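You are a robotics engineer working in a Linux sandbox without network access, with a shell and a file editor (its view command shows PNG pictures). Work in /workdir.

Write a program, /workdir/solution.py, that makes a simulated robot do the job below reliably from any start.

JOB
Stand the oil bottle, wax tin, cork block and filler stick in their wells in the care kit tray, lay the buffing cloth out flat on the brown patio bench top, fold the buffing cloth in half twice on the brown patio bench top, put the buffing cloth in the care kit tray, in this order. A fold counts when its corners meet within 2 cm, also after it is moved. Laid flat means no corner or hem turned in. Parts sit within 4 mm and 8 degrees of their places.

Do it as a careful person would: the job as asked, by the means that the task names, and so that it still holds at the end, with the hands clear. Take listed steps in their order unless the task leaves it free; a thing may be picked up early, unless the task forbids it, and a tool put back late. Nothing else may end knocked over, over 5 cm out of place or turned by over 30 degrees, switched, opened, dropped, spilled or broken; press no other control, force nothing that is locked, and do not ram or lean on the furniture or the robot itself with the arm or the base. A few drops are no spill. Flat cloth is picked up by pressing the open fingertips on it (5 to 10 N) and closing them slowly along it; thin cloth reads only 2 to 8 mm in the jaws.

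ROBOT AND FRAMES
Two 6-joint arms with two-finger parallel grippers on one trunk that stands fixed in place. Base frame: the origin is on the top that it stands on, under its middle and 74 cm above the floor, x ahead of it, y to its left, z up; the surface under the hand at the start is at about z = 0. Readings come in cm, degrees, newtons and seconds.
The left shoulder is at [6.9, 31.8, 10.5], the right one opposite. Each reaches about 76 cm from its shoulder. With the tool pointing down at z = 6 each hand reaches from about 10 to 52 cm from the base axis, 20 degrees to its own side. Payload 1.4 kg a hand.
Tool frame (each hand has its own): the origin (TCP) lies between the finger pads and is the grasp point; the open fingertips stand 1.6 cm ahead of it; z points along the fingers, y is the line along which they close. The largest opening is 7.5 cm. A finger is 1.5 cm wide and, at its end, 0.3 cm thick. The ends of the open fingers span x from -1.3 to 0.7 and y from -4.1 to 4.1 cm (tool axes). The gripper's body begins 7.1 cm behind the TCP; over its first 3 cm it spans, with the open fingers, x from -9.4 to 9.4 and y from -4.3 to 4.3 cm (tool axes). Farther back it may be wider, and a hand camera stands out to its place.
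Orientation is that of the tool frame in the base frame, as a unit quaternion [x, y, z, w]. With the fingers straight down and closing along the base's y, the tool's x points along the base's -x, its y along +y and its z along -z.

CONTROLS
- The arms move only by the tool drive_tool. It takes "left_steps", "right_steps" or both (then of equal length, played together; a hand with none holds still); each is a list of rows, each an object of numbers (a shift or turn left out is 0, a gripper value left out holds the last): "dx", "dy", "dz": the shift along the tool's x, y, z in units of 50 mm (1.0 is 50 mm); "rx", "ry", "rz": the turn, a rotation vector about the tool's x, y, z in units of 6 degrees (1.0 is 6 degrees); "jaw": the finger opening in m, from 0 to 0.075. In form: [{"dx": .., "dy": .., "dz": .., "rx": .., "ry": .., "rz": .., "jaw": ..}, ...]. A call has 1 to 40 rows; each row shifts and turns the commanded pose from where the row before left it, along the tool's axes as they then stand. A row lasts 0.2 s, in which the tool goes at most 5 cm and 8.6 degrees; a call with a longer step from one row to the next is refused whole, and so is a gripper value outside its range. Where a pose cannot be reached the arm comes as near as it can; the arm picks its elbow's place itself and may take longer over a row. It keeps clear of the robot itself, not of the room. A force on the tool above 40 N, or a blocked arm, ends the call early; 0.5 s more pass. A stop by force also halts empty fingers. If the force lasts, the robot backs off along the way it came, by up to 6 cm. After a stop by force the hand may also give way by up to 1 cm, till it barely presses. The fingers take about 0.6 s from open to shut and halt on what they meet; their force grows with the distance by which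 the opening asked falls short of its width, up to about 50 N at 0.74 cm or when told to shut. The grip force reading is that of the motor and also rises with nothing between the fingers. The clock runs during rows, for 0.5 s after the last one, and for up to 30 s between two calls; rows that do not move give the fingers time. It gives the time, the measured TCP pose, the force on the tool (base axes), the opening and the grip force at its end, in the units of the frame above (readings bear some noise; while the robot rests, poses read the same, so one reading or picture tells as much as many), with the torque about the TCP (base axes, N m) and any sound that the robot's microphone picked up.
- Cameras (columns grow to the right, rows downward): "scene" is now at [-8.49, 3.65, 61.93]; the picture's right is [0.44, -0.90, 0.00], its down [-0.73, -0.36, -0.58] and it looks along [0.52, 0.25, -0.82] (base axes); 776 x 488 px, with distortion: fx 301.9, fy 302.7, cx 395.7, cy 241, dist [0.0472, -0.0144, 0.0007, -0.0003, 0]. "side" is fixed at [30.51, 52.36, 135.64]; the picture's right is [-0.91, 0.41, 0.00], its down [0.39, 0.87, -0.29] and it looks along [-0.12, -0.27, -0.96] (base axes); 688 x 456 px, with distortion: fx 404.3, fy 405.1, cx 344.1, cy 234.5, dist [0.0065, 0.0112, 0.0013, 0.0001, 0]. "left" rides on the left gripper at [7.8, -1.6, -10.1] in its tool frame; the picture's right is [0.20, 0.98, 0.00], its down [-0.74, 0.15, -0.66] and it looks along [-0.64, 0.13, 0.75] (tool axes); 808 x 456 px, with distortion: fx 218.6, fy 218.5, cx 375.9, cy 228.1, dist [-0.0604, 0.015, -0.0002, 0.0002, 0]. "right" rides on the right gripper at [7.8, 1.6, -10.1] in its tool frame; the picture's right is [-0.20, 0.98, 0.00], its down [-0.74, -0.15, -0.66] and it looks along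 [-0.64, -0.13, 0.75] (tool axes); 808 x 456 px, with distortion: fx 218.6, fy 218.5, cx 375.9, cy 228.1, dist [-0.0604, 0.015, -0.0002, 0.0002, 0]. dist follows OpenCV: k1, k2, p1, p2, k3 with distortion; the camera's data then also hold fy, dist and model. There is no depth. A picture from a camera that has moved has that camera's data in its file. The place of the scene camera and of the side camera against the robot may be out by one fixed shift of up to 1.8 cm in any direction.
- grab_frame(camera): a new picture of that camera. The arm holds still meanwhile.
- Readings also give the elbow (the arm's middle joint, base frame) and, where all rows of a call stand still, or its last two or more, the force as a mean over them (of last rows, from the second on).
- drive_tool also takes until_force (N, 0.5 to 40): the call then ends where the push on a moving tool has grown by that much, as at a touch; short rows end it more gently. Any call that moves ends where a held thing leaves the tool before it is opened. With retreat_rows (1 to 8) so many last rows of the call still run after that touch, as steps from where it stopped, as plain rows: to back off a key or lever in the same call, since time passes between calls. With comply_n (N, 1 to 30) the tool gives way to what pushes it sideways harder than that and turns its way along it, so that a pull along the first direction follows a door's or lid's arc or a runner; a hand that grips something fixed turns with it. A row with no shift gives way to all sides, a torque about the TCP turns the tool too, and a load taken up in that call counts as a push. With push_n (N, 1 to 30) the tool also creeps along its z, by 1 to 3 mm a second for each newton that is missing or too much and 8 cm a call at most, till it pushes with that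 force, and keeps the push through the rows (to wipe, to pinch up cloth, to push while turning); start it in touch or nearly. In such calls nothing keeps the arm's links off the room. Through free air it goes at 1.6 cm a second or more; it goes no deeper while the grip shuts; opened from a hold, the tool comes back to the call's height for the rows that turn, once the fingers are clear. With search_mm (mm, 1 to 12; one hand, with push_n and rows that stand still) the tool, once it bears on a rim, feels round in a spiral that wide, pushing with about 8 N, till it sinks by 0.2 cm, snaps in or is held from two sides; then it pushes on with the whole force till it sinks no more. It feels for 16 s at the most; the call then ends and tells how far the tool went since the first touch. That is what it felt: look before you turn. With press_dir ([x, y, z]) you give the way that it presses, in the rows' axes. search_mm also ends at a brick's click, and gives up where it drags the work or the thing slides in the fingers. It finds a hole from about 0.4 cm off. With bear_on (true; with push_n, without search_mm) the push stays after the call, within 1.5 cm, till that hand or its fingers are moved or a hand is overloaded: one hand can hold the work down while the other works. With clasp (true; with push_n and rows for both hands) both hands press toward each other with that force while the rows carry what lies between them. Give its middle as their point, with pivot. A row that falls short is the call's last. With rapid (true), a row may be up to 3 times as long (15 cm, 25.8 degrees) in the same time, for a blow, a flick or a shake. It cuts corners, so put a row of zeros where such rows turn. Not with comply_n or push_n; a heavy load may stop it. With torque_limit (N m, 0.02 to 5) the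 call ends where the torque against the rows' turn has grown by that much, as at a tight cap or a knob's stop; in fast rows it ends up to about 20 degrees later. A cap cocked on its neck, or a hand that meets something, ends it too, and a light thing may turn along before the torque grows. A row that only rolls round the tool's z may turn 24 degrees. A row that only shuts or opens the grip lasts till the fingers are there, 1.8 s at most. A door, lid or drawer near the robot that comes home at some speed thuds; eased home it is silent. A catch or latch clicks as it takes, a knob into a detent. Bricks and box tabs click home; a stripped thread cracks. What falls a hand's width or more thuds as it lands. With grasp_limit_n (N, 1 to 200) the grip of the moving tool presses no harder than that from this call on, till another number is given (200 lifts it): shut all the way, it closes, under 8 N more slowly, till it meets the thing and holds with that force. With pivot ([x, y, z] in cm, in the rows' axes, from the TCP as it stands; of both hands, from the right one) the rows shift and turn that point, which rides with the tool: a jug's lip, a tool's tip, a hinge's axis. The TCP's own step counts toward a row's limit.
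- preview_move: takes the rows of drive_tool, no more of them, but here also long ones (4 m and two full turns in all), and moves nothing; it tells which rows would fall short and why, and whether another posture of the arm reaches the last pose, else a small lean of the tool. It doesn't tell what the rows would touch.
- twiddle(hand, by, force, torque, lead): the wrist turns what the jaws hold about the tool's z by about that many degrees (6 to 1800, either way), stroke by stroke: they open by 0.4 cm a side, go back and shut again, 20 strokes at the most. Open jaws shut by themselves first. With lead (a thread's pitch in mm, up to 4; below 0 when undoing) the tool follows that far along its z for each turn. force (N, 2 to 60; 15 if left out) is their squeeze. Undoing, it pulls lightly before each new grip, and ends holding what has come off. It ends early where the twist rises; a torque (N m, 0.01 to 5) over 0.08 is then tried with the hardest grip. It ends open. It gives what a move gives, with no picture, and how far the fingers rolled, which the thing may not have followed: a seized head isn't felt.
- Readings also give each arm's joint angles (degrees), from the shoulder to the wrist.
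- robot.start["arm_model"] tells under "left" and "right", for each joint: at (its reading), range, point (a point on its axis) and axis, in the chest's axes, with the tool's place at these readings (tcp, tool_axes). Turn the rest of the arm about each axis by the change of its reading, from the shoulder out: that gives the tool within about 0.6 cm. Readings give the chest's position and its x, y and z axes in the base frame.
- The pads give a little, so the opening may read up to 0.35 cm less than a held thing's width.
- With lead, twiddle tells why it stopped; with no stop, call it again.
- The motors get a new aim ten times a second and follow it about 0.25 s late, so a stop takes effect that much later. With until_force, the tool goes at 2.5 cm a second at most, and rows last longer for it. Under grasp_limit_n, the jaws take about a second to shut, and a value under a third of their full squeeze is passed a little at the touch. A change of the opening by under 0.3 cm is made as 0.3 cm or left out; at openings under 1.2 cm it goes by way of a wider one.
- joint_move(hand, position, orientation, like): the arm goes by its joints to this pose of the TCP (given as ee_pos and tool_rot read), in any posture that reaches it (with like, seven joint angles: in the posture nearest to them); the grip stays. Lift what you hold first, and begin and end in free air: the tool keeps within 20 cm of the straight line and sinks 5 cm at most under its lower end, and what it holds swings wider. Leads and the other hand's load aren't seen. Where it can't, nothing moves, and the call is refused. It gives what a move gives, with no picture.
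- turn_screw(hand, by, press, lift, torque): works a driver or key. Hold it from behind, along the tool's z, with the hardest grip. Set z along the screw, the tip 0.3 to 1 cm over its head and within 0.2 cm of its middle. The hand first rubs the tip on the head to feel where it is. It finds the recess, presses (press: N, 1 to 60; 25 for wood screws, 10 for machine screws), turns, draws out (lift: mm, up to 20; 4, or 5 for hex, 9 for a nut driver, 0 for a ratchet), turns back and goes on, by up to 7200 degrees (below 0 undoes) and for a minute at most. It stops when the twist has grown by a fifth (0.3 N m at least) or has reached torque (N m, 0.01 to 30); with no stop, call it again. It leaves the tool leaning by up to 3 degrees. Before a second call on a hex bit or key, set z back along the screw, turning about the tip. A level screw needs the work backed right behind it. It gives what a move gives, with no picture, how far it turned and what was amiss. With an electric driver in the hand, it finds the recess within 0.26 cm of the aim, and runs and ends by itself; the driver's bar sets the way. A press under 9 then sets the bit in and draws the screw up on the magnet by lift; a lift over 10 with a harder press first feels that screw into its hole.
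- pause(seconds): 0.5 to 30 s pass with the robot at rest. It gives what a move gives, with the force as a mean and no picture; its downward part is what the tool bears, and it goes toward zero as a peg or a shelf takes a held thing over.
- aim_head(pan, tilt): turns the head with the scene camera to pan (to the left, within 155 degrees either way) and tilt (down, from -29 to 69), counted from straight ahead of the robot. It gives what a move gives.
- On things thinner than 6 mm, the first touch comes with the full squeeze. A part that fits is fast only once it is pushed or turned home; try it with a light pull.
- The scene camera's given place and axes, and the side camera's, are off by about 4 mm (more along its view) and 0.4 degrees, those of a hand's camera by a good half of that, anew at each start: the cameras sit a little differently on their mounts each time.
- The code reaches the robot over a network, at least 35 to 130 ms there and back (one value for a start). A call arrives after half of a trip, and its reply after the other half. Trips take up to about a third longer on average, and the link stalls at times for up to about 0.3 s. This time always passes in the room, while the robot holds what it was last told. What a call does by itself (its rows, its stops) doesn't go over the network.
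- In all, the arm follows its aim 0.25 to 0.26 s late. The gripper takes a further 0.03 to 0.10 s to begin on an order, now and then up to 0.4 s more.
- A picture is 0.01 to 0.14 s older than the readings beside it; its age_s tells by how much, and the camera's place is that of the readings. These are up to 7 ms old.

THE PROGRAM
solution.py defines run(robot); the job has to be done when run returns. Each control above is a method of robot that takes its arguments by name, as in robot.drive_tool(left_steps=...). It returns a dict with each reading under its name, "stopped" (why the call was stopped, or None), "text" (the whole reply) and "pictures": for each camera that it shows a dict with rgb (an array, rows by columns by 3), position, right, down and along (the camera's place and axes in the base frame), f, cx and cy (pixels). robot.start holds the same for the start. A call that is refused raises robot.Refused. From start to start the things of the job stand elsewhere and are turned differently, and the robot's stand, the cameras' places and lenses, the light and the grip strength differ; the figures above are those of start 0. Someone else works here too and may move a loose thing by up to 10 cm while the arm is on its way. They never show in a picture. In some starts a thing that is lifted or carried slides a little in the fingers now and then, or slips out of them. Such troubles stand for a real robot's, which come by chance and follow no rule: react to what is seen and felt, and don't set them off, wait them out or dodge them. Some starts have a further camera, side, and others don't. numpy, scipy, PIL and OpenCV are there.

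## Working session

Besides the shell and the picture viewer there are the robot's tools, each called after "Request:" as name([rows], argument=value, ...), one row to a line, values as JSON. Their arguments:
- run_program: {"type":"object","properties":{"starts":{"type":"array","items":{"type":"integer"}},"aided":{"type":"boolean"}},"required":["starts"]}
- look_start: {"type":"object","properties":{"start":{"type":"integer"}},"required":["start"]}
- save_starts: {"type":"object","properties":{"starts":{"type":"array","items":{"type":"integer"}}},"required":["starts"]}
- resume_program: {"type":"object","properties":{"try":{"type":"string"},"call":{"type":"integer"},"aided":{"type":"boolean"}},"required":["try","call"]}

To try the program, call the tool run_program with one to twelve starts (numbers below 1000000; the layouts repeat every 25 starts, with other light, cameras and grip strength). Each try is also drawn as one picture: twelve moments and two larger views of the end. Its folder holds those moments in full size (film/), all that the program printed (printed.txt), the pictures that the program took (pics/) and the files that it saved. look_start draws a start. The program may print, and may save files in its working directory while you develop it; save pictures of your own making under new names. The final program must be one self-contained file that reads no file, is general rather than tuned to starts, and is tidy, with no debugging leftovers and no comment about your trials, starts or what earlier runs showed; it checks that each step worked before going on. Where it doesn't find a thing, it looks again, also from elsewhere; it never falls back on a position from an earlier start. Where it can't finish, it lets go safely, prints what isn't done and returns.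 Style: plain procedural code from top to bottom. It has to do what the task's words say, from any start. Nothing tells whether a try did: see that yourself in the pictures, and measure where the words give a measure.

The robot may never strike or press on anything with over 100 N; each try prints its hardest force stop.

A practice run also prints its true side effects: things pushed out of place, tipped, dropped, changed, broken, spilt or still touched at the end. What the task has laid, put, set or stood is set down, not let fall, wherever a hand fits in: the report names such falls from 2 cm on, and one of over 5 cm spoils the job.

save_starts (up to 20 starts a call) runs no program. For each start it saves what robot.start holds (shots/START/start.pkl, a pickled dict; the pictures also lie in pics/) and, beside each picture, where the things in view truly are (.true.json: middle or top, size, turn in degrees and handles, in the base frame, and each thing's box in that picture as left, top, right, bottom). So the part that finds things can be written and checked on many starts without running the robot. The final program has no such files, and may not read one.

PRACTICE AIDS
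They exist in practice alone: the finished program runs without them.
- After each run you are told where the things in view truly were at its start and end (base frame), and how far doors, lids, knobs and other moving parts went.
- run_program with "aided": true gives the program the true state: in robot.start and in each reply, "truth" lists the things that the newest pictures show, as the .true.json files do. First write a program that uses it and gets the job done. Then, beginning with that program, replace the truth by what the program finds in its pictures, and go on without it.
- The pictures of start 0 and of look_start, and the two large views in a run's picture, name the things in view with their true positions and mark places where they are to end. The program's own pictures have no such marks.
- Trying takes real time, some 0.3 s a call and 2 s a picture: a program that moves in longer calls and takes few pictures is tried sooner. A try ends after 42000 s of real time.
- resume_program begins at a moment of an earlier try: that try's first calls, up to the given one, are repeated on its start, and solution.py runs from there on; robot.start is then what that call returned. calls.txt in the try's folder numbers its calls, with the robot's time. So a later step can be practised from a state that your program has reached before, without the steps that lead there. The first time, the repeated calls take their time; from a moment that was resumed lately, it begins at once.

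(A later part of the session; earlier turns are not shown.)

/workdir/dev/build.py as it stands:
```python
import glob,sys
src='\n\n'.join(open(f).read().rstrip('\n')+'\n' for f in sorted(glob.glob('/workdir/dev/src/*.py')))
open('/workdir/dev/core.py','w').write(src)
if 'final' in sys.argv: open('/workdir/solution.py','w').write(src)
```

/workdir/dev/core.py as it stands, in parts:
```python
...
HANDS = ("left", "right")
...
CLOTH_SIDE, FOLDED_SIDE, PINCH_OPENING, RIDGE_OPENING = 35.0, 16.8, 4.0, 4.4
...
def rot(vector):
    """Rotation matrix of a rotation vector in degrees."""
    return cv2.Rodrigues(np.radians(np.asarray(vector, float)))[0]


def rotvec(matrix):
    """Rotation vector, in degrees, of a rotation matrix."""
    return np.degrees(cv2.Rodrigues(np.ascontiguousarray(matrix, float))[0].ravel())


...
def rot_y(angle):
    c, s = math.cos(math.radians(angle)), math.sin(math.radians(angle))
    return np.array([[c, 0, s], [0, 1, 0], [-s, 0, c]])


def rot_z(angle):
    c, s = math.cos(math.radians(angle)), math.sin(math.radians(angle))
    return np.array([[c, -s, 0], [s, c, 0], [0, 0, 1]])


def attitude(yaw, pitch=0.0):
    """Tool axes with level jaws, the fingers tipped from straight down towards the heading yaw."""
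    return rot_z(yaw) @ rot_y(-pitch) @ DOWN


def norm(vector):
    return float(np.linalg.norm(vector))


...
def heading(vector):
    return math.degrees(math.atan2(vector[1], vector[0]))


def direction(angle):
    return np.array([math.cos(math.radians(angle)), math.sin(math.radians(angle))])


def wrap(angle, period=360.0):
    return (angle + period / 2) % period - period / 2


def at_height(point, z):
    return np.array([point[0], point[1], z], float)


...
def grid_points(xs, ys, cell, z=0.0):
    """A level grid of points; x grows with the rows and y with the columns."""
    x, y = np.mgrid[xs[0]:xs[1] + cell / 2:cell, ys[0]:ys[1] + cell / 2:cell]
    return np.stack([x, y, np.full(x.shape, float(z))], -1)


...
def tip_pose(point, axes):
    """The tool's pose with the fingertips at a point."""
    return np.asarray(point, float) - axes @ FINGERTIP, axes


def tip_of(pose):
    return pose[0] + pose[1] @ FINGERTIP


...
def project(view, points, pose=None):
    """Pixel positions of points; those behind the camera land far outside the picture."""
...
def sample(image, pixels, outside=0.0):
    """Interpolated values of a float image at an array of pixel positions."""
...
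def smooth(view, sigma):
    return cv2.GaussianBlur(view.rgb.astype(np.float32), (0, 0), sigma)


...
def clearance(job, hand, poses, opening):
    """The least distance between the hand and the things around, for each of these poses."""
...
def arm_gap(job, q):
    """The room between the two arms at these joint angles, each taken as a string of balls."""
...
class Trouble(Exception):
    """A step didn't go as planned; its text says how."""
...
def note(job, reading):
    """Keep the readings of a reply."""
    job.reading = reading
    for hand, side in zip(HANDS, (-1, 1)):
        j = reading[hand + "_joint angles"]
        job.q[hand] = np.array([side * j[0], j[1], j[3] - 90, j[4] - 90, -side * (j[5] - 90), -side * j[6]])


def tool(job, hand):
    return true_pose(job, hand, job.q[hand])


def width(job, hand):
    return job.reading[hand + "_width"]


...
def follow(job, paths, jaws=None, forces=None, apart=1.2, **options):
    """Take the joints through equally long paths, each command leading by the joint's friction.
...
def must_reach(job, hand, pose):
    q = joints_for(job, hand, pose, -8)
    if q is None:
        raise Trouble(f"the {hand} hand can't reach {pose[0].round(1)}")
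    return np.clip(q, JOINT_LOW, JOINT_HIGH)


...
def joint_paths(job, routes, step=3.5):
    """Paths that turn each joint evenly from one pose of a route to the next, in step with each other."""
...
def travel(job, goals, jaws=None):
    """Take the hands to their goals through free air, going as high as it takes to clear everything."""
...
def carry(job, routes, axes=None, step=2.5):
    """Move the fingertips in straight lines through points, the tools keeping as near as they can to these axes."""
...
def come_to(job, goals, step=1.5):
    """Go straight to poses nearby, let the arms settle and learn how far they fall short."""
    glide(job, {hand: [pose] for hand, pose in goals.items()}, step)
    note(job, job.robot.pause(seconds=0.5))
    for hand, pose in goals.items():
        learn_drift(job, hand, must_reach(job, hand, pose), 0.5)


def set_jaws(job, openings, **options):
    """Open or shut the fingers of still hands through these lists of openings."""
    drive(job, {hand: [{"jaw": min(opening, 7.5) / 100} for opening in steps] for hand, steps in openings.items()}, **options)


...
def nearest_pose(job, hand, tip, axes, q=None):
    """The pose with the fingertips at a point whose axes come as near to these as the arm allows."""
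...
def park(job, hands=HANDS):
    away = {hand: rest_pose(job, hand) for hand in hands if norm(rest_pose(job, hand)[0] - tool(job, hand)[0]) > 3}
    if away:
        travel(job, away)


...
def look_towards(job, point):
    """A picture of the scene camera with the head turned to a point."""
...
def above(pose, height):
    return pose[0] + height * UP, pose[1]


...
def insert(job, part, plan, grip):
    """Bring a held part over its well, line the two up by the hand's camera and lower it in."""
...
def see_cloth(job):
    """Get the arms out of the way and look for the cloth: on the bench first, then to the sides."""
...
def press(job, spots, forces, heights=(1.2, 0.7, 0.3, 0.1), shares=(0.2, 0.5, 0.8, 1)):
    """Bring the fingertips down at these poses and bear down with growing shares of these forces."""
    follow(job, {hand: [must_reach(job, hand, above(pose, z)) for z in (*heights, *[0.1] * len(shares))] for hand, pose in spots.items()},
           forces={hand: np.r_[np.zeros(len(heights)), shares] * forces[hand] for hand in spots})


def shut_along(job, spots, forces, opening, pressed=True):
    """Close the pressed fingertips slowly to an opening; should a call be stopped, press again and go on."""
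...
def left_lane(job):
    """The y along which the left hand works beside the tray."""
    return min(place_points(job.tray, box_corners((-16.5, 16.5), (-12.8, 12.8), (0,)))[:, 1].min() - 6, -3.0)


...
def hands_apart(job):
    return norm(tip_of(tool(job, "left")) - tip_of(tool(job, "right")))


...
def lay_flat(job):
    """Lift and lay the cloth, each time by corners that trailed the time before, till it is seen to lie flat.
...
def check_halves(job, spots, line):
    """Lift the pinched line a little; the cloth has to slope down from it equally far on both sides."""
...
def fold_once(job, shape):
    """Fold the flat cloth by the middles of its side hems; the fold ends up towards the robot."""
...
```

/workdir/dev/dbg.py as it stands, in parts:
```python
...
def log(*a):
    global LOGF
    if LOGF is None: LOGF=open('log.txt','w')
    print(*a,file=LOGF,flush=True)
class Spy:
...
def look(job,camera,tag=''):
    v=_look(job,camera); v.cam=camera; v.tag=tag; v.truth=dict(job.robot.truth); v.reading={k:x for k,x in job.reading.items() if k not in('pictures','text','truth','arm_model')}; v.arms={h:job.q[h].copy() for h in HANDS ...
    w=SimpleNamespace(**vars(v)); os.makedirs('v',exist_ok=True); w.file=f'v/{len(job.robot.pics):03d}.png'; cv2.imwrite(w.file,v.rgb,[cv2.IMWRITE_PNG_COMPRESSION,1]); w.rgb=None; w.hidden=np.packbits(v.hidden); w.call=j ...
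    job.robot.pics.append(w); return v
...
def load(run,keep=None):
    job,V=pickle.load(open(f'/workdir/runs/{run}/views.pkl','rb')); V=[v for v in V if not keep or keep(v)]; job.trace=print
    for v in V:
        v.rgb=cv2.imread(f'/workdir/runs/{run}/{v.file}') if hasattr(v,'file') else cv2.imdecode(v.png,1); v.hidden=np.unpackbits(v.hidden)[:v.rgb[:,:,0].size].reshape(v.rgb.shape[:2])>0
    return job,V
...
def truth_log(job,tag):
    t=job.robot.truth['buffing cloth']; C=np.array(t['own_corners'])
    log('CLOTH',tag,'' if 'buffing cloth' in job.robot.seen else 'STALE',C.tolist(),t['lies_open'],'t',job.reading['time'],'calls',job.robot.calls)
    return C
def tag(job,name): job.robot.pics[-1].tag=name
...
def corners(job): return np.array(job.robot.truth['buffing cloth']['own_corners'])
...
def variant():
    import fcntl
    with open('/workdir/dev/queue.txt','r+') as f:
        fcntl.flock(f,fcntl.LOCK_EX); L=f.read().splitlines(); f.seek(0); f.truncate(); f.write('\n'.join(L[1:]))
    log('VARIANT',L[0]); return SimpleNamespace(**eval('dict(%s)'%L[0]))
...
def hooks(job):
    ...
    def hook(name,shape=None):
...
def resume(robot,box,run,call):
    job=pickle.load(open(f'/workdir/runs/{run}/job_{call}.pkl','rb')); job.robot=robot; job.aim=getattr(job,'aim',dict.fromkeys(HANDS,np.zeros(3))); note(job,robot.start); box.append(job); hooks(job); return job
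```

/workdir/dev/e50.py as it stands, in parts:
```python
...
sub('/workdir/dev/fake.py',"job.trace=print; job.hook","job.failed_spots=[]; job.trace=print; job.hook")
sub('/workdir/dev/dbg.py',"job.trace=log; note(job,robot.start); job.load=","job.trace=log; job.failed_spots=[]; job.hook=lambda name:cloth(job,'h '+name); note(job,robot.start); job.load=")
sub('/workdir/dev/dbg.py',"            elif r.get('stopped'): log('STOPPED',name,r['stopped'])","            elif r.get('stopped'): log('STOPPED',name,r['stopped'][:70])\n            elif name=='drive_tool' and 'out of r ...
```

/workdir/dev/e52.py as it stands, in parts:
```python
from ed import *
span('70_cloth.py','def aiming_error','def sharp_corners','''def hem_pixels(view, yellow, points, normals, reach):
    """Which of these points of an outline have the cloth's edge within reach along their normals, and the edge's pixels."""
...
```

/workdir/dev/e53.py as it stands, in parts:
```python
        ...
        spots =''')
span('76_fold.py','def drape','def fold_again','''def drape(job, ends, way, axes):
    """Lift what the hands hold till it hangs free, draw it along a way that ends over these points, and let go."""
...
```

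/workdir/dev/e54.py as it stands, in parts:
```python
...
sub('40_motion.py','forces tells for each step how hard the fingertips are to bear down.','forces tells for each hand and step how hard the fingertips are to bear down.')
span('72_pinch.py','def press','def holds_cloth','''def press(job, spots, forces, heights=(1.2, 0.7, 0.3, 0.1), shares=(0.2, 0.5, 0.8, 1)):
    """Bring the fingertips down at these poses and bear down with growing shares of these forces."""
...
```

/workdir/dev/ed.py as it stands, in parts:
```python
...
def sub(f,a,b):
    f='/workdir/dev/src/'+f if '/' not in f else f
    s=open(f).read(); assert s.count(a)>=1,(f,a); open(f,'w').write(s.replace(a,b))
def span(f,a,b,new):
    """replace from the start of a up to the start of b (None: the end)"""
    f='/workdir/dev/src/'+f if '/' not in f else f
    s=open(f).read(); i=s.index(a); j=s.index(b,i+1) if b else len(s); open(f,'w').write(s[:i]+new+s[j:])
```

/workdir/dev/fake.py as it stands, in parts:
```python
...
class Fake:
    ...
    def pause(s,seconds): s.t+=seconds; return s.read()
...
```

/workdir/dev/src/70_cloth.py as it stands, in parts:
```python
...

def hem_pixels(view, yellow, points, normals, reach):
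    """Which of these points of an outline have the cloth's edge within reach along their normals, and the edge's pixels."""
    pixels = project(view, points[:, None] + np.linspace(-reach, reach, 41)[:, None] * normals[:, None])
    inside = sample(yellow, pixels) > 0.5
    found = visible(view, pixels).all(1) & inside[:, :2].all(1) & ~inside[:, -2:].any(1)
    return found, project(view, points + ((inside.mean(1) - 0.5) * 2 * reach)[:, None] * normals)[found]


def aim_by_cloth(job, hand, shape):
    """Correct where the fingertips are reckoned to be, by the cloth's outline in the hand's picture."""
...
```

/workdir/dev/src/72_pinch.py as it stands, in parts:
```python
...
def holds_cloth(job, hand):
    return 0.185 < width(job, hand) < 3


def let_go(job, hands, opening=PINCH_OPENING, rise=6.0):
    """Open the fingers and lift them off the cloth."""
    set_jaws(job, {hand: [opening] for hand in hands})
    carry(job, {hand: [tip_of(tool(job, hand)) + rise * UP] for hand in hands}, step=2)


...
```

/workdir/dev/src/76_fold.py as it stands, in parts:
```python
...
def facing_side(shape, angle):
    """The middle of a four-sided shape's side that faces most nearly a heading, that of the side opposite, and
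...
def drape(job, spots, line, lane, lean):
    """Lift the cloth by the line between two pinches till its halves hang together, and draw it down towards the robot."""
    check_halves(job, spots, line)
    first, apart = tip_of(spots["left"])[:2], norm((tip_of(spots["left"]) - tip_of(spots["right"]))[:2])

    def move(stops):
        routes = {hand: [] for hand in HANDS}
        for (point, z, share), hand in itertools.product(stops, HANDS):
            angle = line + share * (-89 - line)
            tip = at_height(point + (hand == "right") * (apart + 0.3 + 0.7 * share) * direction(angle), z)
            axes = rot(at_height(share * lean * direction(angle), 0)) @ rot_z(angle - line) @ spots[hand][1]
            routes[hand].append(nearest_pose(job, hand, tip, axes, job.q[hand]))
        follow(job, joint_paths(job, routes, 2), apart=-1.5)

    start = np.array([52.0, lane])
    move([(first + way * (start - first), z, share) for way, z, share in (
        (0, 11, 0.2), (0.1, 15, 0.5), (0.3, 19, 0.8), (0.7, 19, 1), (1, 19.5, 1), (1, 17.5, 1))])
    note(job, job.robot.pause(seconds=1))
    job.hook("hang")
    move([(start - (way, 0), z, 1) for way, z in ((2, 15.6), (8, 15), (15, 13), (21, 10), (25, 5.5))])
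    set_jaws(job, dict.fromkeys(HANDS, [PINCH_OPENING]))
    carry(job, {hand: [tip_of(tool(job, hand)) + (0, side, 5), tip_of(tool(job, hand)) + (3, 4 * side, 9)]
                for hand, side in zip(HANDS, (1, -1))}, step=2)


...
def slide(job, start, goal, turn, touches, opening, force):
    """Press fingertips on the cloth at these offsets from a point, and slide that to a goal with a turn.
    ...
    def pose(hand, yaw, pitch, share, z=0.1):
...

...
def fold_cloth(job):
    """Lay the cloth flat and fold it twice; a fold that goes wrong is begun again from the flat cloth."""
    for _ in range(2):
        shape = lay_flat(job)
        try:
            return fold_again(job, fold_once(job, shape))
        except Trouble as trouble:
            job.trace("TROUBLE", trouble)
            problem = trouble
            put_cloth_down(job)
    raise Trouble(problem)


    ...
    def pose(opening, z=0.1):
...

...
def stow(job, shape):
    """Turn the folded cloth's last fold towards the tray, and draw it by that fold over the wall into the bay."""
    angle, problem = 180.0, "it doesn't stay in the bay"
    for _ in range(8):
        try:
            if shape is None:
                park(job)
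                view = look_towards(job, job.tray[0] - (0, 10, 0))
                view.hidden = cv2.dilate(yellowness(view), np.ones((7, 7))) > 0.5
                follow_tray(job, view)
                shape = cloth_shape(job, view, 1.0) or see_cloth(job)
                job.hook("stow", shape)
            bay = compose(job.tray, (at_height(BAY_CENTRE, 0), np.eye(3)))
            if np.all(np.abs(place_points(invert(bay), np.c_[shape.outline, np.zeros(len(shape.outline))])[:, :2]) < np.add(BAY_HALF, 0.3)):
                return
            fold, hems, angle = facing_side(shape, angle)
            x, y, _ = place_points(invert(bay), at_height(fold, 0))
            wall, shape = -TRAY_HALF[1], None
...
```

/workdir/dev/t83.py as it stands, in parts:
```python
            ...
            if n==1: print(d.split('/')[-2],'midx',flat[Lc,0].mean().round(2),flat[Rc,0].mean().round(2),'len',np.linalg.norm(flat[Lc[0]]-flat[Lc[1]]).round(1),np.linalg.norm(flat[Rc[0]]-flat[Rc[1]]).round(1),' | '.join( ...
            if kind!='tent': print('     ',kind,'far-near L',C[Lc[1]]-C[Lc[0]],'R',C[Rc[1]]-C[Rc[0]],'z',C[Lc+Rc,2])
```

View /workdir/dev/m1.png

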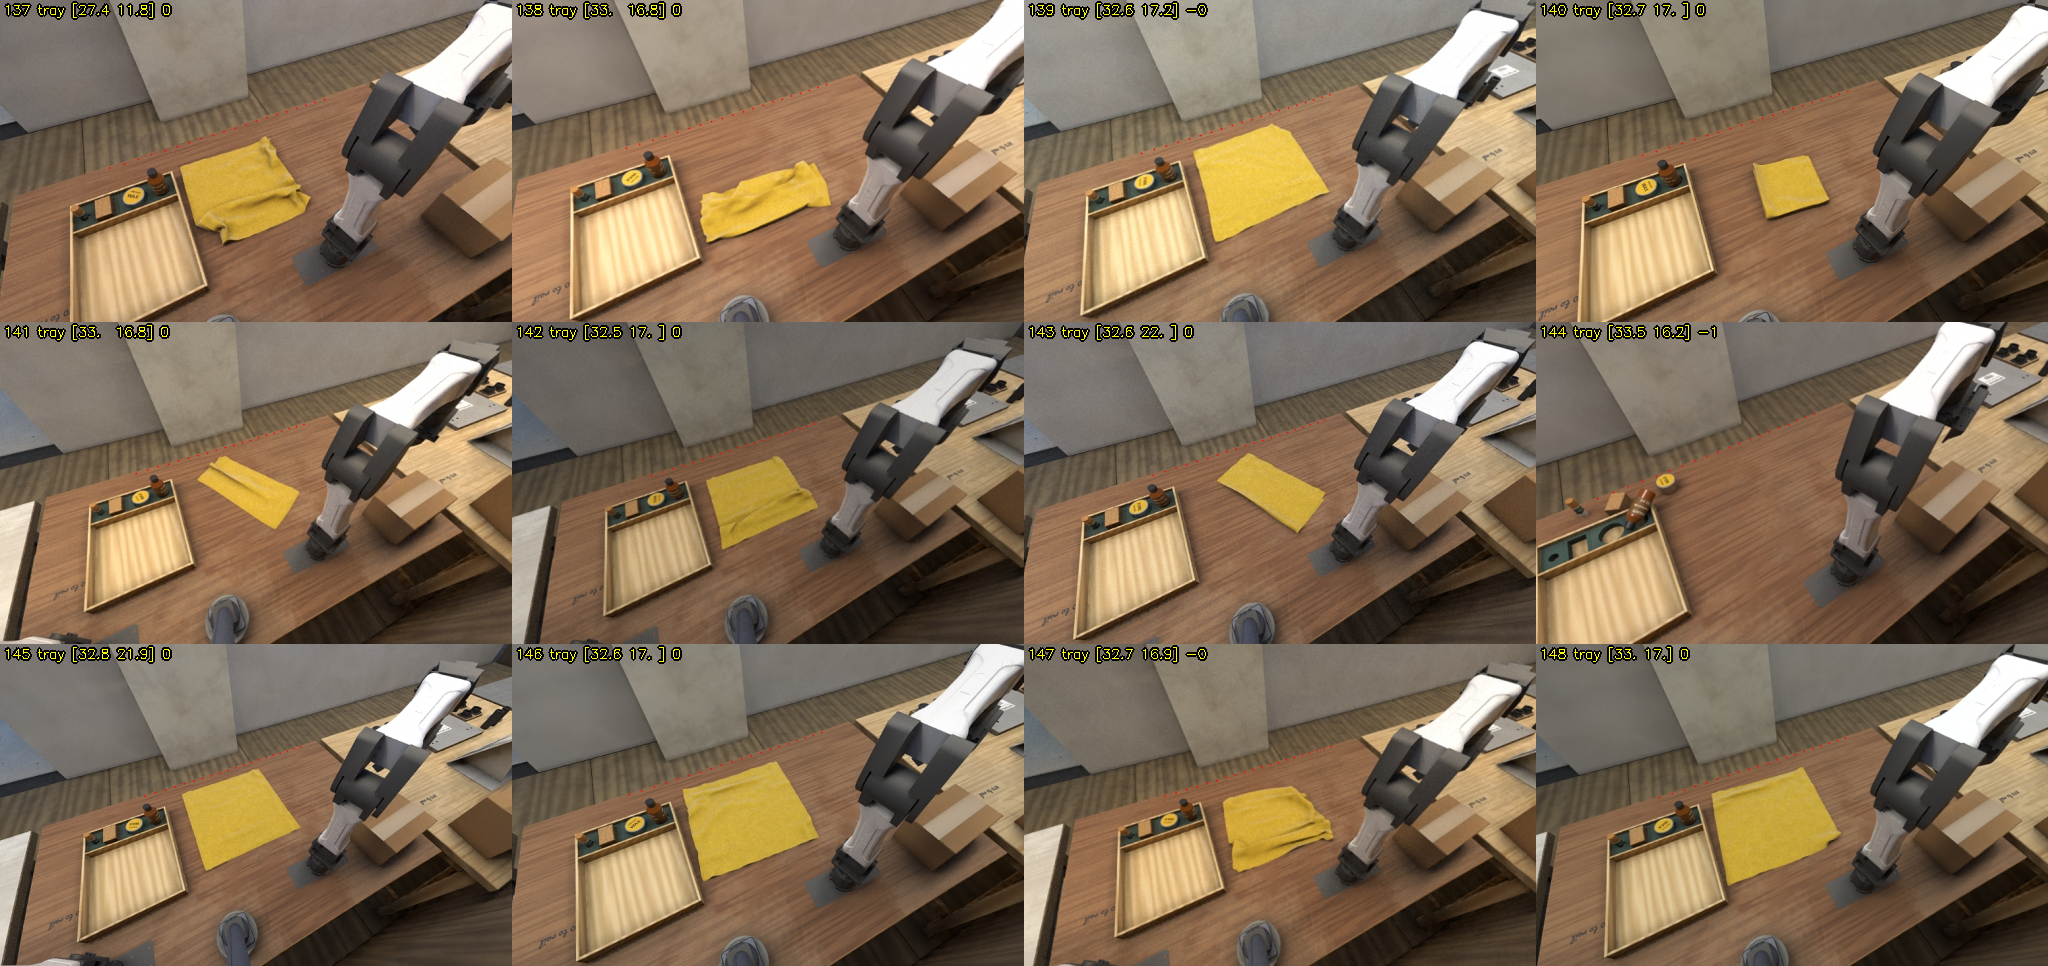

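```bash
cd /workdir/dev; cat > t85.py <<'E'
from dbg import *
for s in (137,142,143):
    import glob
    job=pickle.load(open(sorted(glob.glob(f'/workdir/runs/117_start{s}/job_*.pkl'))[2],'rb')); E=job.tray[0][0]+28.5; lane=left_lane(job); print(s,job.tray[0].round(1),'lane',round(lane,1))
    for name,axes,apart,lane_,top in (('fold1',{h:rot_y(-35)@attitude(y) for h,y in zip(HANDS,(-90,90))},32.5,lane,19),('fold2',{h:rot_y(-40)@attitude(-90,p) for h,p in zip(HANDS,(30,-12))},14,-8,19),('lay',{h:attitude(0,30) for h in HANDS},30,lane,37)):
        q={h:None for h in HANDS}; out=[]
        for x,z in ((E-8,top),(E+2.5,top),(E+2.5,10),(E-3,9),(E-8,9),(E-13,9),(E-20,8),(30,5),(22,3)):
            try:
                P={h:nearest_pose(job,h,np.array([x,lane_-apart*(h=='right'),z]),axes[h],q[h]) for h in HANDS}; q={h:must_reach(job,h,P[h]) for h in HANDS}
                out.append(f"({x:.0f},{z}) dev {[round(norm(rotvec(P[h][1]@axes[h].T))) for h in HANDS]} cl {[round(float(clearance(job,h,[P[h]],.3)[0]),1) for h in HANDS]} gap {arm_gap(job,q):.1f}")
            except Trouble as e: out.append(f'({x:.0f},{z}) {e}')
        print(' ',name,' | '.join(out))
E
python3 t85.py
```

```text
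137 [27.4 11.8  0. ] lane -7.1
  fold1 (48,19) dev [14, 0] cl [11.2, 22.0] gap 14.5 | (58,19) dev [26, 0] cl [11.9, 22.0] gap 17.6 | (58,10) dev [17, 0] cl [6.9, 13.0] gap 16.0 | (53,9) dev [9, 0] cl [3.4, 12.0] gap 14.0 | (48,9) dev [3, 0] cl [3.3, 12.0] gap 12.5 | (43,9) dev [0, 0] cl [4.9, 12.0] gap 11.5 | (36,8) dev [0, 1] cl [7.0, 11.1] gap 11.1 | (30,5) dev [0, 15] cl [5.7, 8.1] gap 12.2 | (22,3) dev [0, 33] cl [4.8, 5.6] gap 5.7
  fold2 (48,19) dev [0, 0] cl [8.7, 20.9] gap 4.7 | (58,19) dev [6, 0] cl [12.7, 20.9] gap 5.3 | (58,10) dev [0, 0] cl [7.2, 11.9] gap 4.7 | (53,9) dev [0, 0] cl [3.6, 10.9] gap 4.8 | (48,9) dev [0, 0] cl [-0.1, 10.9] gap 4.8 | (43,9) dev [0, 0] cl [-0.3, 10.9] gap 4.9 | (36,8) dev [0, 8] cl [4.2, 10.5] gap 4.9 | (30,5) dev [0, 23] cl [4.0, 8.5] gap 4.8 | (22,3) dev [0, 43] cl [2.3, 5.8] gap 2.1
  lay (48,37) dev [47, 22] cl [21.0, 28.7] gap 23.9 | (58,37) dev [59, 33] cl [18.8, 33.0] gap 24.8 | (58,10) dev [22, 0] cl [6.1, 13.5] gap 23.3 | (53,9) dev [13, 0] cl [6.4, 12.5] gap 21.5 | (48,9) dev [7, 0] cl [4.8, 12.5] gap 20.0 | (43,9) dev [0, 0] cl [5.7, 12.5] gap 18.5 | (36,8) dev [0, 0] cl [7.0, 9.4] gap 18.0 | (30,5) dev [0, 0] cl [5.7, 3.8] gap 17.5 | (22,3) dev [0, 16] cl [4.9, 0.5] gap 13.0
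142 [32.5 17.   0. ] lane -3.0
  fold1 (53,19) dev [9, 0] cl [12.0, 22.0] gap 14.2 | (63,19) dev [23, 0] cl [12.6, 22.0] gap 17.7 | (63,10) dev [14, 0] cl [7.2, 13.0] gap 15.9 | (58,9) dev [5, 0] cl [3.9, 12.0] gap 13.8 | (53,9) dev [0, 0] cl [3.8, 12.0] gap 12.4 | (48,9) dev [0, 0] cl [5.0, 12.0] gap 12.1 | (41,8) dev [0, 0] cl [7.9, 11.0] gap 11.7 | (30,5) dev [0, 15] cl [6.8, 8.4] gap 12.3 | (22,3) dev [0, 33] cl [4.9, 4.2] gap 9.5
  fold2 (53,19) dev [0, 0] cl [8.7, 20.9] gap 4.3 | (63,19) dev [10, 0] cl [12.5, 20.9] gap 5.5 | (63,10) dev [0, 0] cl [9.6, 11.9] gap 4.4 | (58,9) dev [0, 0] cl [4.2, 10.9] gap 4.5 | (53,9) dev [0, 0] cl [0.7, 10.9] gap 4.6 | (48,9) dev [0, 0] cl [0.8, 10.9] gap 4.7 | (41,8) dev [0, 0] cl [4.6, 9.9] gap 4.7 | (30,5) dev [0, 21] cl [2.2, 8.3] gap 5.5 | (22,3) dev [0, 39] cl [0.4, 5.6] gap 5.0
  lay (53,37) dev [45, 29] cl [21.6, 31.0] gap 24.3 | (63,37) dev [58, 42] cl [19.4, 31.1] gap 24.0 | (63,10) dev [21, 2] cl [7.7, 13.3] gap 23.4 | (58,9) dev [11, 0] cl [7.5, 12.5] gap 21.7 | (53,9) dev [3, 0] cl [6.1, 12.5] gap 20.0 | (48,9) dev [0, 0] cl [6.5, 12.5] gap 19.1 | (41,8) dev [0, 0] cl [7.9, 11.5] gap 18.7 | (30,5) dev [0, 0] cl [6.8, 3.1] gap 17.9 | (22,3) dev [0, 18] cl [2.7, -2.1] gap 16.7
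143 [32.6 22.   0. ] lane -3.0
  fold1 (53,19) dev [8, 0] cl [12.9, 22.0] gap 14.5 | (64,19) dev [22, 0] cl [13.5, 22.0] gap 17.9 | (64,10) dev [13, 0] cl [8.7, 13.0] gap 16.1 | (58,9) dev [4, 0] cl [6.5, 12.0] gap 13.9 | (53,9) dev [0, 0] cl [6.0, 12.0] gap 12.7 | (48,9) dev [0, 0] cl [7.3, 12.0] gap 12.2 | (41,8) dev [0, 0] cl [10.5, 11.0] gap 11.5 | (30,5) dev [0, 16] cl [8.0, 8.7] gap 12.2 | (22,3) dev [0, 34] cl [4.9, 4.4] gap 8.1
  fold2 (53,19) dev [0, 0] cl [10.6, 20.9] gap 4.8 | (64,19) dev [8, 0] cl [14.0, 20.9] gap 6.0 | (64,10) dev [0, 0] cl [10.9, 11.9] gap 4.9 | (58,9) dev [0, 0] cl [6.7, 10.9] gap 4.8 | (53,9) dev [0, 0] cl [4.3, 10.9] gap 4.7 | (48,9) dev [0, 0] cl [4.8, 10.9] gap 4.6 | (41,8) dev [0, 0] cl [6.6, 9.9] gap 4.5 | (30,5) dev [0, 22] cl [4.6, 8.4] gap 5.2 | (22,3) dev [0, 42] cl [2.7, 6.1] gap 4.8
  lay (53,37) dev [43, 28] cl [24.2, 31.2] gap 24.0 | (64,37) dev [56, 41] cl [21.8, 31.3] gap 23.7 | (64,10) dev [19, 1] cl [9.8, 13.4] gap 23.5 | (58,9) dev [9, 0] cl [11.0, 12.5] gap 21.8 | (53,9) dev [2, 0] cl [10.3, 12.5] gap 20.2 | (48,9) dev [0, 0] cl [10.4, 12.5] gap 19.4 | (41,8) dev [0, 0] cl [11.5, 11.5] gap 18.7 | (30,5) dev [0, 1] cl [8.5, 3.2] gap 17.6 | (22,3) dev [0, 20] cl [2.6, -1.7] gap 15.4
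```

```bash
cd /workdir/dev; cat > x_e3.py <<'E'
import sys; sys.path.insert(0,'/workdir/dev')
from dbg import *
def report(job,tag,o):
    look(job,'scene',tag); C=corners(job)[o]; log(tag.ljust(26),'far-near L',(C[0]-C[1]).round(1),'R',(C[2]-C[3]).round(1),'x',C[:,0],'z',C[:,2],'apart',round(hands_apart(job),1),'w',[width(job,h) for h in HANDS],'' if 'buffing cloth' in job.robot.seen else 'STALE')
@guarded
def run(robot,box):
    v=variant(); job=resume(robot,box,v.run,v.call); shape=see_cloth(job); C=corners(job); o=[int(np.argmax(C[:,:2]@w)) for w in ((1,1),(-1,1),(1,-1),(-1,-1))]
    E=job.tray[0][0]+28.3
    def drape(job,spots,line,lane,lean):
        check_halves(job,spots,line)
        first,apart=tip_of(spots["left"])[:2],norm((tip_of(spots["left"])-tip_of(spots["right"]))[:2])
        def move(stops,lean=30,st=.7,step=2):
            routes={hand:[] for hand in HANDS}
            for (point,z,share),hand in itertools.product(stops,HANDS):
                angle=line+share*(-89-line)
                tip=at_height(point+(hand=="right")*(apart+0.3+st*share)*direction(angle),z)
                axes=rot(at_height(share*lean*direction(angle),0))@rot_z(angle-line)@spots[hand][1]
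                routes[hand].append(nearest_pose(job,hand,tip,axes,job.q[hand]))
            follow(job,joint_paths(job,routes,step),apart=-1.5)
        start=np.array([46.,lane]); P=lambda x,z:(np.array([x,lane]),z,1)
        move([(first+way*(start-first),z,share) for way,z,share in ((0,11,.2),(.1,15,.5),(.3,19,.8),(1,20,1))])
        for k,t in enumerate(v.tests):
            T=SimpleNamespace(**{**dict(low=9,lean=30,st=.7,out=2.5,end=4.5,step=2,old=0),**t}); kw=dict(lean=T.lean,st=T.st,step=T.step)
            if k: move([P(36,13),P(42,20)],**kw)
            if T.old: move([P(52,19.5),P(52,17.5)],**kw); note(job,robot.pause(seconds=1)); move([P(52-w,z) for w,z in ((2,15.6),(8,15),(15,13),(21,10),(25,5.5))],**kw)
            else:
                move([P(E+T.out,20)],**kw); note(job,robot.pause(seconds=1))
                if k==0: report(job,'hang',o)
                move([P(E+T.out,T.low+1),P(E-3,T.low),P(E-20,T.low-1),P(29,T.end)],**kw)
            report(job,str(t),o)
        set_jaws(job,dict.fromkeys(HANDS,[PINCH_OPENING]))
        carry(job,{hand:[tip_of(tool(job,hand))+(0,side,5),tip_of(tool(job,hand))+(3,4*side,9)] for hand,side in zip(HANDS,(1,-1))},step=2)
    core.drape=drape
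    shape=core.fold_once(job,shape); report(job,'released',o)
E
cp x_e3.py ../solution.py; echo "run='115_start130',call=287,tests=[{},dict(old=1),dict(low=12),dict(lean=0),dict(lean=45),dict(st=-.3),dict(st=1.7),{}]" > queue.txt
```

```text
(no output)
```

Request:
resume_program(try="115_start130", call=287, aided=true)

```text
start 130: the program ran to its end; ended at 656 s after 64 calls; force stops 0; side effects: none; picture: runs/123_start130/film.png
truly, at the start (base frame, cm): worktop oil bottle middle [50.2, 34.7, 5.2], turned 119.0 degrees; wax tin middle [39.8, -10.5, 1.9], turned -20.0 degrees; cork block middle [54.2, 0.0, 1.9], turned 137.0 degrees; filler stick middle [59.3, 22.9, 3.4], turned 0.0 degrees; buffing cloth middle [9.4, 66.1, 2.1], its own corners [[22.5, 68.5, 0.4], [10.2, 70.7, 0.1], [-3.1, 69.0, 0.1], [5.3, 56.1, 0.1]], 20% lying open; brown patio bench top top [27.0, -15.0, 0.0], turned -90.0 degrees; care kit tray top [28.6, 17.0, 0.6], turned -90.0 degrees; care kit tray middle [32.5, 17.0, 1.8], turned 90.0 degrees
truly, at the end (base frame, cm): worktop oil bottle middle [44.7, 8.1, 5.8], turned 55.0 degrees; wax tin middle [44.5, 14.8, 2.5], turned -19.0 degrees; cork block middle [44.6, 21.9, 2.5], turned -90.0 degrees; filler stick middle [44.7, 26.8, 4.0], turned -13.0 degrees; buffing cloth middle [35.4, -19.3, 0.2], its own corners [[43.6, -37.0, 0.3], [43.7, -2.0, 0.3], [44.1, -1.5, 0.2], [43.6, -36.7, 0.1]], 51% lying open; brown patio bench top top [27.0, -15.0, 0.0], turned -90.0 degrees; care kit tray top [28.6, 17.0, 0.6], turned -90.0 degrees; care kit carton middle [4.5, -61.0, 5.5], turned 96.0 degrees
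```

```bash
cd /workdir; cat runs/123*/log.txt | grep -v "press" | cut -c1-200
```

```text
VARIANT run='115_start130',call=287,tests=[{},dict(old=1),dict(low=12),dict(lean=0),dict(lean=45),dict(st=-.3),dict(st=1.7),{}]
aim left [-0.21 -0.28  0.  ] [-0.23  0.69 -0.11 -0.4 ] 85 0.3
aim right [ 0.97 -0.11  0.  ] [ 0.    0.01 -0.09 -0.17] 80 0.3
  centre left 17.9 17.9 0.1
  centre right 16.5 18.6 0.0
  pinch left [40.5 -1.6] yaw -92 tilt 4 off [-0.2  0.1  0.2] w 0.21
  pinch right [ 38.9 -33.4] yaw 88 tilt 0 off [-0.3 -0.1 -0.2] w 0.21
  tent [[14.3, 14.2], [13.6, 13.3]]
@0 tent call 18 t 533 open 0.76 pairs [26.8 27.9 34.7 35.2 43.9 44.9] w [0.21, 0.21]
   C [[51.6, -36.2, 0.1], [54.3, -1.6, 0.1], [26.5, 1.0, 0.1], [24.9, -34.2, 0.1]]
hang                       far-near L [0.3 0.7 1.4] R [-0.1 -1.1  0.8] x [65.7 65.4 63.8 63.9] z [5.5 4.1 4.6 3.8] apart 32.5 w [0.21, 0.21] 
{}                         far-near L [-0.3 -0.5  0.1] R [ 0.  -0.4  0.2] x [43.8 44.1 43.7 43.7] z [0.3 0.2 0.3 0.1] apart 31.9 w [0.21, 0.21] 
{'old': 1}                 far-near L [ 0.5 -0.5  0. ] R [ 0.6 -0.3  0.2] x [41.8 41.3 40.5 39.9] z [0.2 0.2 0.3 0.1] apart 32.0 w [0.21, 0.21] 
{'low': 12}                far-near L [-0.3 -0.5  0.1] R [ 0.2 -0.2  0.2] x [43.8 44.1 43.4 43.2] z [0.3 0.2 0.3 0.1] apart 32.0 w [0.21, 0.21] 
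{'lean': 0}                far-near L [-0.3 -0.7  0.1] R [ 0.2 -0.3  0.2] x [43.1 43.4 44.1 43.9] z [0.3 0.2 0.3 0.1] apart 32.4 w [0.21, 0.21] 
{'lean': 45}               far-near L [-0.5 -0.5  0.1] R [-0.1 -0.4  0.2] x [43.7 44.2 42.9 43. ] z [0.3 0.2 0.3 0.1] apart 31.7 w [0.21, 0.21] 
{'st': -0.3}               far-near L [-0.4 -0.6  0.1] R [ 0.  -0.4  0.2] x [43.9 44.3 44.  44. ] z [0.3 0.2 0.3 0.1] apart 31.6 w [0.21, 0.21] 
{'st': 1.7}                far-near L [-0.4 -0.5  0.1] R [ 0.  -0.3  0.2] x [43.7 44.1 43.4 43.4] z [0.3 0.2 0.3 0.1] apart 32.2 w [0.21, 0.21] 
{}                         far-near L [-0.4 -0.6  0.1] R [ 0.  -0.4  0.2] x [43.7 44.1 43.7 43.7] z [0.3 0.2 0.3 0.1] apart 32.0 w [0.21, 0.21] 
@1 fold call 63 t 656 open 0.51 cover 0.52 sides [17.7 35.9 18.  35.5] gaps [0.4 0.4 0.3 1. ] pairs [ 0.4  0.6 34.7 35.  35.2 35.5] w [4.0, 4.0]
   C [[43.6, -37.0, 0.3], [43.7, -2.0, 0.3], [44.1, -1.5, 0.2], [43.6, -36.7, 0.1]]
released                   far-near L [-0.4 -0.5  0.1] R [ 0.  -0.3  0.2] x [43.7 44.1 43.6 43.6] z [0.3 0.2 0.3 0.1] apart 114.4 w [4.0, 4.0] 
```

```bash
cd /workdir/dev
python3 - <<'E'
from ed import *
sub('70_cloth.py','''def hem_pixels(''','''def bench_edge(job):
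    """The x at which the reddish bench top ends ahead of the robot."""
    r, g, _ = cv2.split(smooth(view := look_towards(job, (36, -18)), 1.0))
    ground = grid_points((45, 75), (-36, -6), 0.25)
    redness = np.median(sample(np.log((r + 3) / (g + 3)), project(view, ground)), axis=1)
    return ground[4 + np.argmax(redness[:-8] - redness[8:]), 0, 0]


def hem_pixels(''')
span('76_fold.py','''    start = np.array([52.0, lane])''','''    set_jaws(job, dict.fromkeys(HANDS, [PINCH_OPENING]))''','''    start = np.array([46.0, lane])
    move([(first + way * (start - first), z, share) for way, z, share in ((0, 11, 0.2), (0.1, 15, 0.5), (0.3, 19, 0.8), (1, 20, 1))])
    check_grips(job)
    move([(np.array([job.edge + 2.5, lane]), 20, 1)])
    note(job, job.robot.pause(seconds=1))
    job.hook("hang")
    move([(np.array([x, lane]), z, 1) for x, z in ((job.edge + 2.5, 11), (job.edge - 3, 10), (job.edge - 20, 9), (29, 4.5))])
''')
sub('72_pinch.py','''def let_go(''','''def check_grips(job):
    if not all(holds_cloth(job, hand) for hand in HANDS):
        raise Trouble("the cloth has slipped from the fingers")


def let_go(''')
E
cat ed.py; python3 build.py; sed -n '/^def drape/,/^def see_fold/p' src/76_fold.py
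cat > t86.py <<'E'
from dbg import *
import glob
for d in sorted(glob.glob('/workdir/runs/11[57]_start*')):
    job,V=load(d.split('/')[-1],lambda v:v.cam=='scene' and abs(heading(v.pose[1][:,2])+30)<20); out=[]
    for v in V[:2]+V[-2:]:
        core.look_towards=lambda *a:v; out.append(round(core.bench_edge(job)-job.tray[0][0],1))
    print(d[-3:],out,end='; ')
E
python3 t86.py
```

```text
"""edit helpers"""
def sub(f,a,b):
    f='/workdir/dev/src/'+f if '/' not in f else f
    s=open(f).read(); assert s.count(a)>=1,(f,a); open(f,'w').write(s.replace(a,b))
def span(f,a,b,new):
    """replace from the start of a up to the start of b (None: the end)"""
    f='/workdir/dev/src/'+f if '/' not in f else f
    s=open(f).read(); i=s.index(a); j=s.index(b,i+1) if b else len(s); open(f,'w').write(s[:i]+new+s[j:])
def drape(job, spots, line, lane, lean):
    """Lift the cloth by the line between two pinches till its halves hang together, and draw it down towards the robot."""
    check_halves(job, spots, line)
    first, apart = tip_of(spots["left"])[:2], norm((tip_of(spots["left"]) - tip_of(spots["right"]))[:2])

    def move(stops):
        routes = {hand: [] for hand in HANDS}
        for (point, z, share), hand in itertools.product(stops, HANDS):
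            angle = line + share * (-89 - line)
            tip = at_height(point + (hand == "right") * (apart + 0.3 + 0.7 * share) * direction(angle), z)
            axes = rot(at_height(share * lean * direction(angle), 0)) @ rot_z(angle - line) @ spots[hand][1]
            routes[hand].append(nearest_pose(job, hand, tip, axes, job.q[hand]))
        follow(job, joint_paths(job, routes, 2), apart=-1.5)

    start = np.array([46.0, lane])
    move([(first + way * (start - first), z, share) for way, z, share in ((0, 11, 0.2), (0.1, 15, 0.5), (0.3, 19, 0.8), (1, 20, 1))])
    check_grips(job)
    move([(np.array([job.edge + 2.5, lane]), 20, 1)])
    note(job, job.robot.pause(seconds=1))
    job.hook("hang")
    move([(np.array([x, lane]), z, 1) for x, z in ((job.edge + 2.5, 11), (job.edge - 3, 10), (job.edge - 20, 9), (29, 4.5))])
    set_jaws(job, dict.fromkeys(HANDS, [PINCH_OPENING]))
    carry(job, {hand: [tip_of(tool(job, hand)) + (0, side, 5), tip_of(tool(job, hand)) + (3, 4 * side, 9)]
                for hand, side in zip(HANDS, (1, -1))}, step=2)


def see_fold(job, length, breadth):
125 [np.float64(29.5), np.float64(29.5), np.float64(39.5), np.float64(29.5)]; 126 [np.float64(29.6), np.float64(29.6), np.float64(29.6), np.float64(29.6)]; 127 [np.float64(29.7), np.float64(29.7), np.float64(29.7), np.float64(29.7)]; 128 [np.float64(29.4), np.float64(29.4), np.float64(29.4), np.float64(29.4)]; 129 [np.float64(29.3), np.float64(29.3), np.float64(29.5), np.float64(29.3)]; 130 [np.float64(29.3), np.float64(29.3), np.float64(41.0), np.float64(29.3)]; 131 [np.float64(29.4), np.float64(29.4), np.float64(29.4), np.float64(29.4)]; 132 [np.float64(29.2), np.float64(29.2), np.float64(29.2), np.float64(29.2)]; 133 [np.float64(29.3), np.float64(29.3), np.float64(29.3), np.float64(29.3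)]; 134 [np.float64(29.3), np.float64(29.3), np.float64(41.6), np.float64(29.3)]; 135 [np.float64(29.7), np.float64(29.7), np.float64(40.9), np.float64(29.7)]; 136 [np.float64(29.7), np.float64(29.7), np.float64(29.7), np.float64(29.7)]; 137 [np.float64(29.8), np.float64(29.8), np.float64(29.8), np.float64(29.8)]; 138 [np.float64(29.5), np.float64(29.5), np.float64(29.5), np.float64(29.5)]; 139 [np.float64(29.4), np.float64(29.4), np.float64(29.4), np.float64(29.4)]; 140 [np.float64(29.8), np.float64(29.8), np.float64(37.0), np.float64(29.8)]; 141 [np.float64(29.7), np.float64(29.7), np.float64(29.7), np.float64(29.7)]; 142 [np.float64(29.5), np.float64(29.5), np.float64(29.5), np.float64(29.5)]; 143 [np.float64(29.6), np.float64(29.9), np.float64(29.9), np.float64(29.9)]; 144 [np.float64(29.3), np.float64(29.3), np.float64(29.3), np.float64(29.3)]; 145 [np.float64(29.5), np.float64(29.5), np.float64(29.5), np.float64(29.5)]; 146 [np.float64(29.6), np.float64(29.6), np.float64(29.6), np.float64(29.6)]; 147 [np.float64(29.6), np.float64(29.6), np.float64(29.6), np.float64(29.6)]; 148 [np.float64(29.5), np.float64(29.5), np.float64(29.5), np.float64(29.5)]; 
```

```bash
cd /workdir/dev; python3 - <<'E'
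from ed import *
sub('76_fold.py','job.edge + 2.5','job.edge + 1.5'); sub('76_fold.py','job.edge - 3, 10), (job.edge - 20, 9)','job.edge - 4, 10), (job.edge - 21, 9)')
sub('70_cloth.py','''    r, g, _ = cv2.split(smooth(view := look_towards(job, (36, -18)), 1.0))
    ground = grid_points((45, 75), (-36, -6), 0.25)
''','''    park(job)
    view, ground = look_towards(job, (36, -18)), grid_points((45, 75), (-36, -6), 0.25)
    r, g, _ = cv2.split(smooth(view, 1.0))
''')
sub('76_fold.py','''    for _ in range(2):
        shape = lay_flat(job)''','''    job.edge = bench_edge(job)
    for _ in range(2):
        shape = lay_flat(job)''')
sub('dbg.py' and '/workdir/dev/dbg.py',"note(job,robot.start); box.append(job); hooks(job); return job","job.edge=getattr(job,'edge',job.tray[0][0]+29.5); note(job,robot.start); box.append(job); hooks(job); return job")
E
python3 build.py
cat > x_e2.py <<'E'
import sys; sys.path.insert(0,'/workdir/dev')
from dbg import *
def pin(job,spots,F,F2=4.,pics=True,fast=0):
    hs=list(spots); see=lambda t:[look(job,h,t) for h in hs if pics]
    come_to(job,{h:above(p,1.6) for h,p in spots.items()})
    press(job,spots,dict.fromkeys(hs,F)); see('pressed')
    if fast:
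        try: set_jaws(job,{h:[1.3] for h in hs},grasp_limit_n=200)
        except Trouble: shut_along(job,spots,dict.fromkeys(hs,F),1.3,False)
    else: shut_along(job,spots,dict.fromkeys(hs,F),1.3)
    shut_along(job,spots,dict.fromkeys(hs,F2),0,False); see('shut')
    log('  pin',[(h,width(job,h),(tip_of(tool(job,h))-tip_of(spots[h])).round(1)) for h in hs])
@guarded
def run(robot,box):
    v=variant(); g=lambda k,d:getattr(v,k,d); job=resume(robot,box,v.run,v.call)
    shape=see_cloth(job); fold,hems,angle=facing_side(shape,180 if g('turn',0) else 125)
    if g('turn',0):
        slide(job,(fold+hems)/2,np.array([37.0,-21.0]),1.05*wrap(115-angle),{hand:3*direction(angle)+12*direction(angle+side) for hand,side in zip(HANDS,(-90,90))},0,5.0)
        shape=see_cloth(job); fold,hems,angle=facing_side(shape,125)
    job.hook('fold',shape); C=corners(job); line=wrap(angle-180); X=direction(line+90)
    o=np.argsort(C[:,:2]@X); o=[*sorted(o[2:],key=lambda k:C[k,2]),*sorted(o[:2],key=lambda k:C[k,2])] if not g('o',0) else v.o
    def rep(tag,pic=True):
        if pic: look(job,'scene',tag)
        C=corners(job)[o]; t=tip_of(tool(job,'right')); l=heading(t-tip_of(tool(job,'left'))) if tag in('shut','tent','hang') else line if tag!='end' else -90
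        R=rot_z(l+90); D=np.linalg.norm(C[:,None]-C,axis=-1)
        if tag in('start','left','shut','tent'): log(tag.ljust(6),'top-bot far',((C[1]-C[0])@R).round(1),'near',((C[3]-C[2])@R).round(1),'d',np.linalg.norm(C-t,axis=1).round(1),'w',[width(job,h) for h in HANDS])
        else: log(tag.ljust(6),'vs near-top: near-bot, far-bot, far-top',*[((C[k]-C[3])@R).round(1) for k in (2,0,1)],'d',np.linalg.norm(C-t,axis=1).round(1),'MAX',D.max().round(1),'w',[width(job,h) for h in HANDS])
    log('order',o); rep('start',False)
    hems=hems+X*((C.mean(0)[:2]-hems)@X)
    spots={"left":tip_pose(at_height(fold+g('inL',1.1)*direction(line)+g('bL',0)*X,0),attitude(line,30)),
           "right":tip_pose(at_height(hems-g('inR',2.4)*direction(line)+g('bR',0)*X,0),rot(at_height(g('lean',0)*direction(line),0))@attitude(line,-12))}
    travel(job,{h:above(p,4) for h,p in spots.items()},{'left':g('opL',g('op',6.)),'right':g('op',6.)}); note(job,job.robot.pause(seconds=.5))
    for h in HANDS: aim_by_cloth(job,h,shape)
    if g('both',0): pin(job,spots,g('F',10.),fast=g('fast',0))
    else:
        pin(job,{'left':spots['left']},g('F',10.),fast=g('fast',0))
        if g('lift',2.5): come_to(job,{'left':above(spots['left'],g('lift',2.5))})
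        rep('left')
        pin(job,{'right':spots['right']},g('F',10.),fast=g('fast',0))
    rep('shut')
    core.check_halves=lambda job,spots,line:(carry(job,{h:[at_height(tip_of(p),7)] for h,p in spots.items()},step=2),rep('tent'),look(job,'left','tent'),look(job,'right','tent'))
    H=job.hook; job.hook=lambda n:rep(n)
    drape(job,spots,line,-13.,g('dl',40))
    shape=see_cloth(job); H('fold',shape); rep('end',False)
E
cp x_e2.py ../solution.py; echo "run='123_start130',call=63,turn=1,op=4.4,lean=-5" > queue.txt
```

```text
(no output)
```

Request:
resume_program(try="123_start130", call=63, aided=true)

```text
start 130: the program ran to its end; ended at 108 s after 5 calls; force stops 0; side effects: none; picture: runs/124_start130/film.png
truly, at the start (base frame, cm): worktop oil bottle middle [50.2, 34.7, 5.2], turned 119.0 degrees; wax tin middle [39.8, -10.5, 1.9], turned -20.0 degrees; cork block middle [54.2, 0.0, 1.9], turned 137.0 degrees; filler stick middle [59.3, 22.9, 3.4], turned 0.0 degrees; buffing cloth middle [9.4, 66.1, 2.1], its own corners [[22.5, 68.5, 0.4], [10.2, 70.7, 0.1], [-3.1, 69.0, 0.1], [5.3, 56.1, 0.1]], 20% lying open; brown patio bench top top [27.0, -15.0, 0.0], turned -90.0 degrees; care kit tray top [28.6, 17.0, 0.6], turned -90.0 degrees; care kit tray middle [32.5, 17.0, 1.8], turned 90.0 degrees
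truly, at the end (base frame, cm): worktop oil bottle middle [44.6, 8.3, 5.8], turned 52.0 degrees; wax tin middle [39.8, -10.5, 1.9], turned -20.0 degrees; cork block middle [54.2, 0.0, 1.9], turned 137.0 degrees; filler stick middle [59.3, 22.9, 3.4], turned 0.0 degrees; buffing cloth middle [9.4, 66.1, 2.1], its own corners [[22.5, 68.5, 0.4], [10.2, 70.7, 0.1], [-3.1, 69.0, 0.1], [5.3, 56.1, 0.1]], 20% lying open; brown patio bench top top [27.0, -15.0, 0.0], turned -90.0 degrees; care kit tray top [28.5, 17.0, 0.6], turned -90.0 degrees; care kit carton middle [4.5, -61.0, 5.5], turned 96.0 degrees; care kit tray middle [32.5, 17.0, 1.8], turned 90.0 degrees
```

```bash
cd /workdir; cat runs/124*/log.txt | grep -v "press" | cut -c1-200
```

```text
VARIANT run='123_start130',call=63,turn=1,op=4.4,lean=-5
FAILED ^^^^^^^^^^^^^^^^^^^^^^^^^^^^^^^^^^^^^^^^^^^^^^^^^^^^^^^^^^^^^^^^^^^^^^^^^^^^^^^^^^^^^^^^^^^^^^^^^^^^^^^^^^^^^^^^^^^^^^^^
  File "/workdir/dev/core.py", line 2023, in slide
    stances = {option.hand: option.stance for option in max(itertools.product(*map(options, touches)), key=merit)}
                                                            ~~~~~~~~~~~~~~~~~^^^^^^^^^^^^^^^^^^^^^^^^
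  File "/workdir/dev/core.py", line 2014, in options
    poses = [pose(hand, yaw, pitch, share) for share in (0, 0.5, 1)]
             ~~~~^^^^^^^^^^^^^^^^^^^^^^^^^
  File "/workdir/dev/core.py", line 2009, in pose
    return nearest_pose(job, hand, at_height(point, z), rot(-pitch * rot_z(bearing(hand, point))[:, 1]) @ axes)
  File "/workdir/dev/core.py", line 801, in nearest_pose
    raise Trouble(f"the {hand} hand can't reach {np.round(tip, 1)}")
core.Trouble: the right hand can't reach [11.7 55.6  0.1]
```

```bash
cd /workdir; tail -3 runs/123_start130/calls.txt; echo "run='123_start130',call=63,turn=1,op=4.4,lean=-5" > dev/queue.txt
```

```text
349 655.8 s drive_tool
350 655.8 s grab_frame
351 656.0 s grab_frame
```

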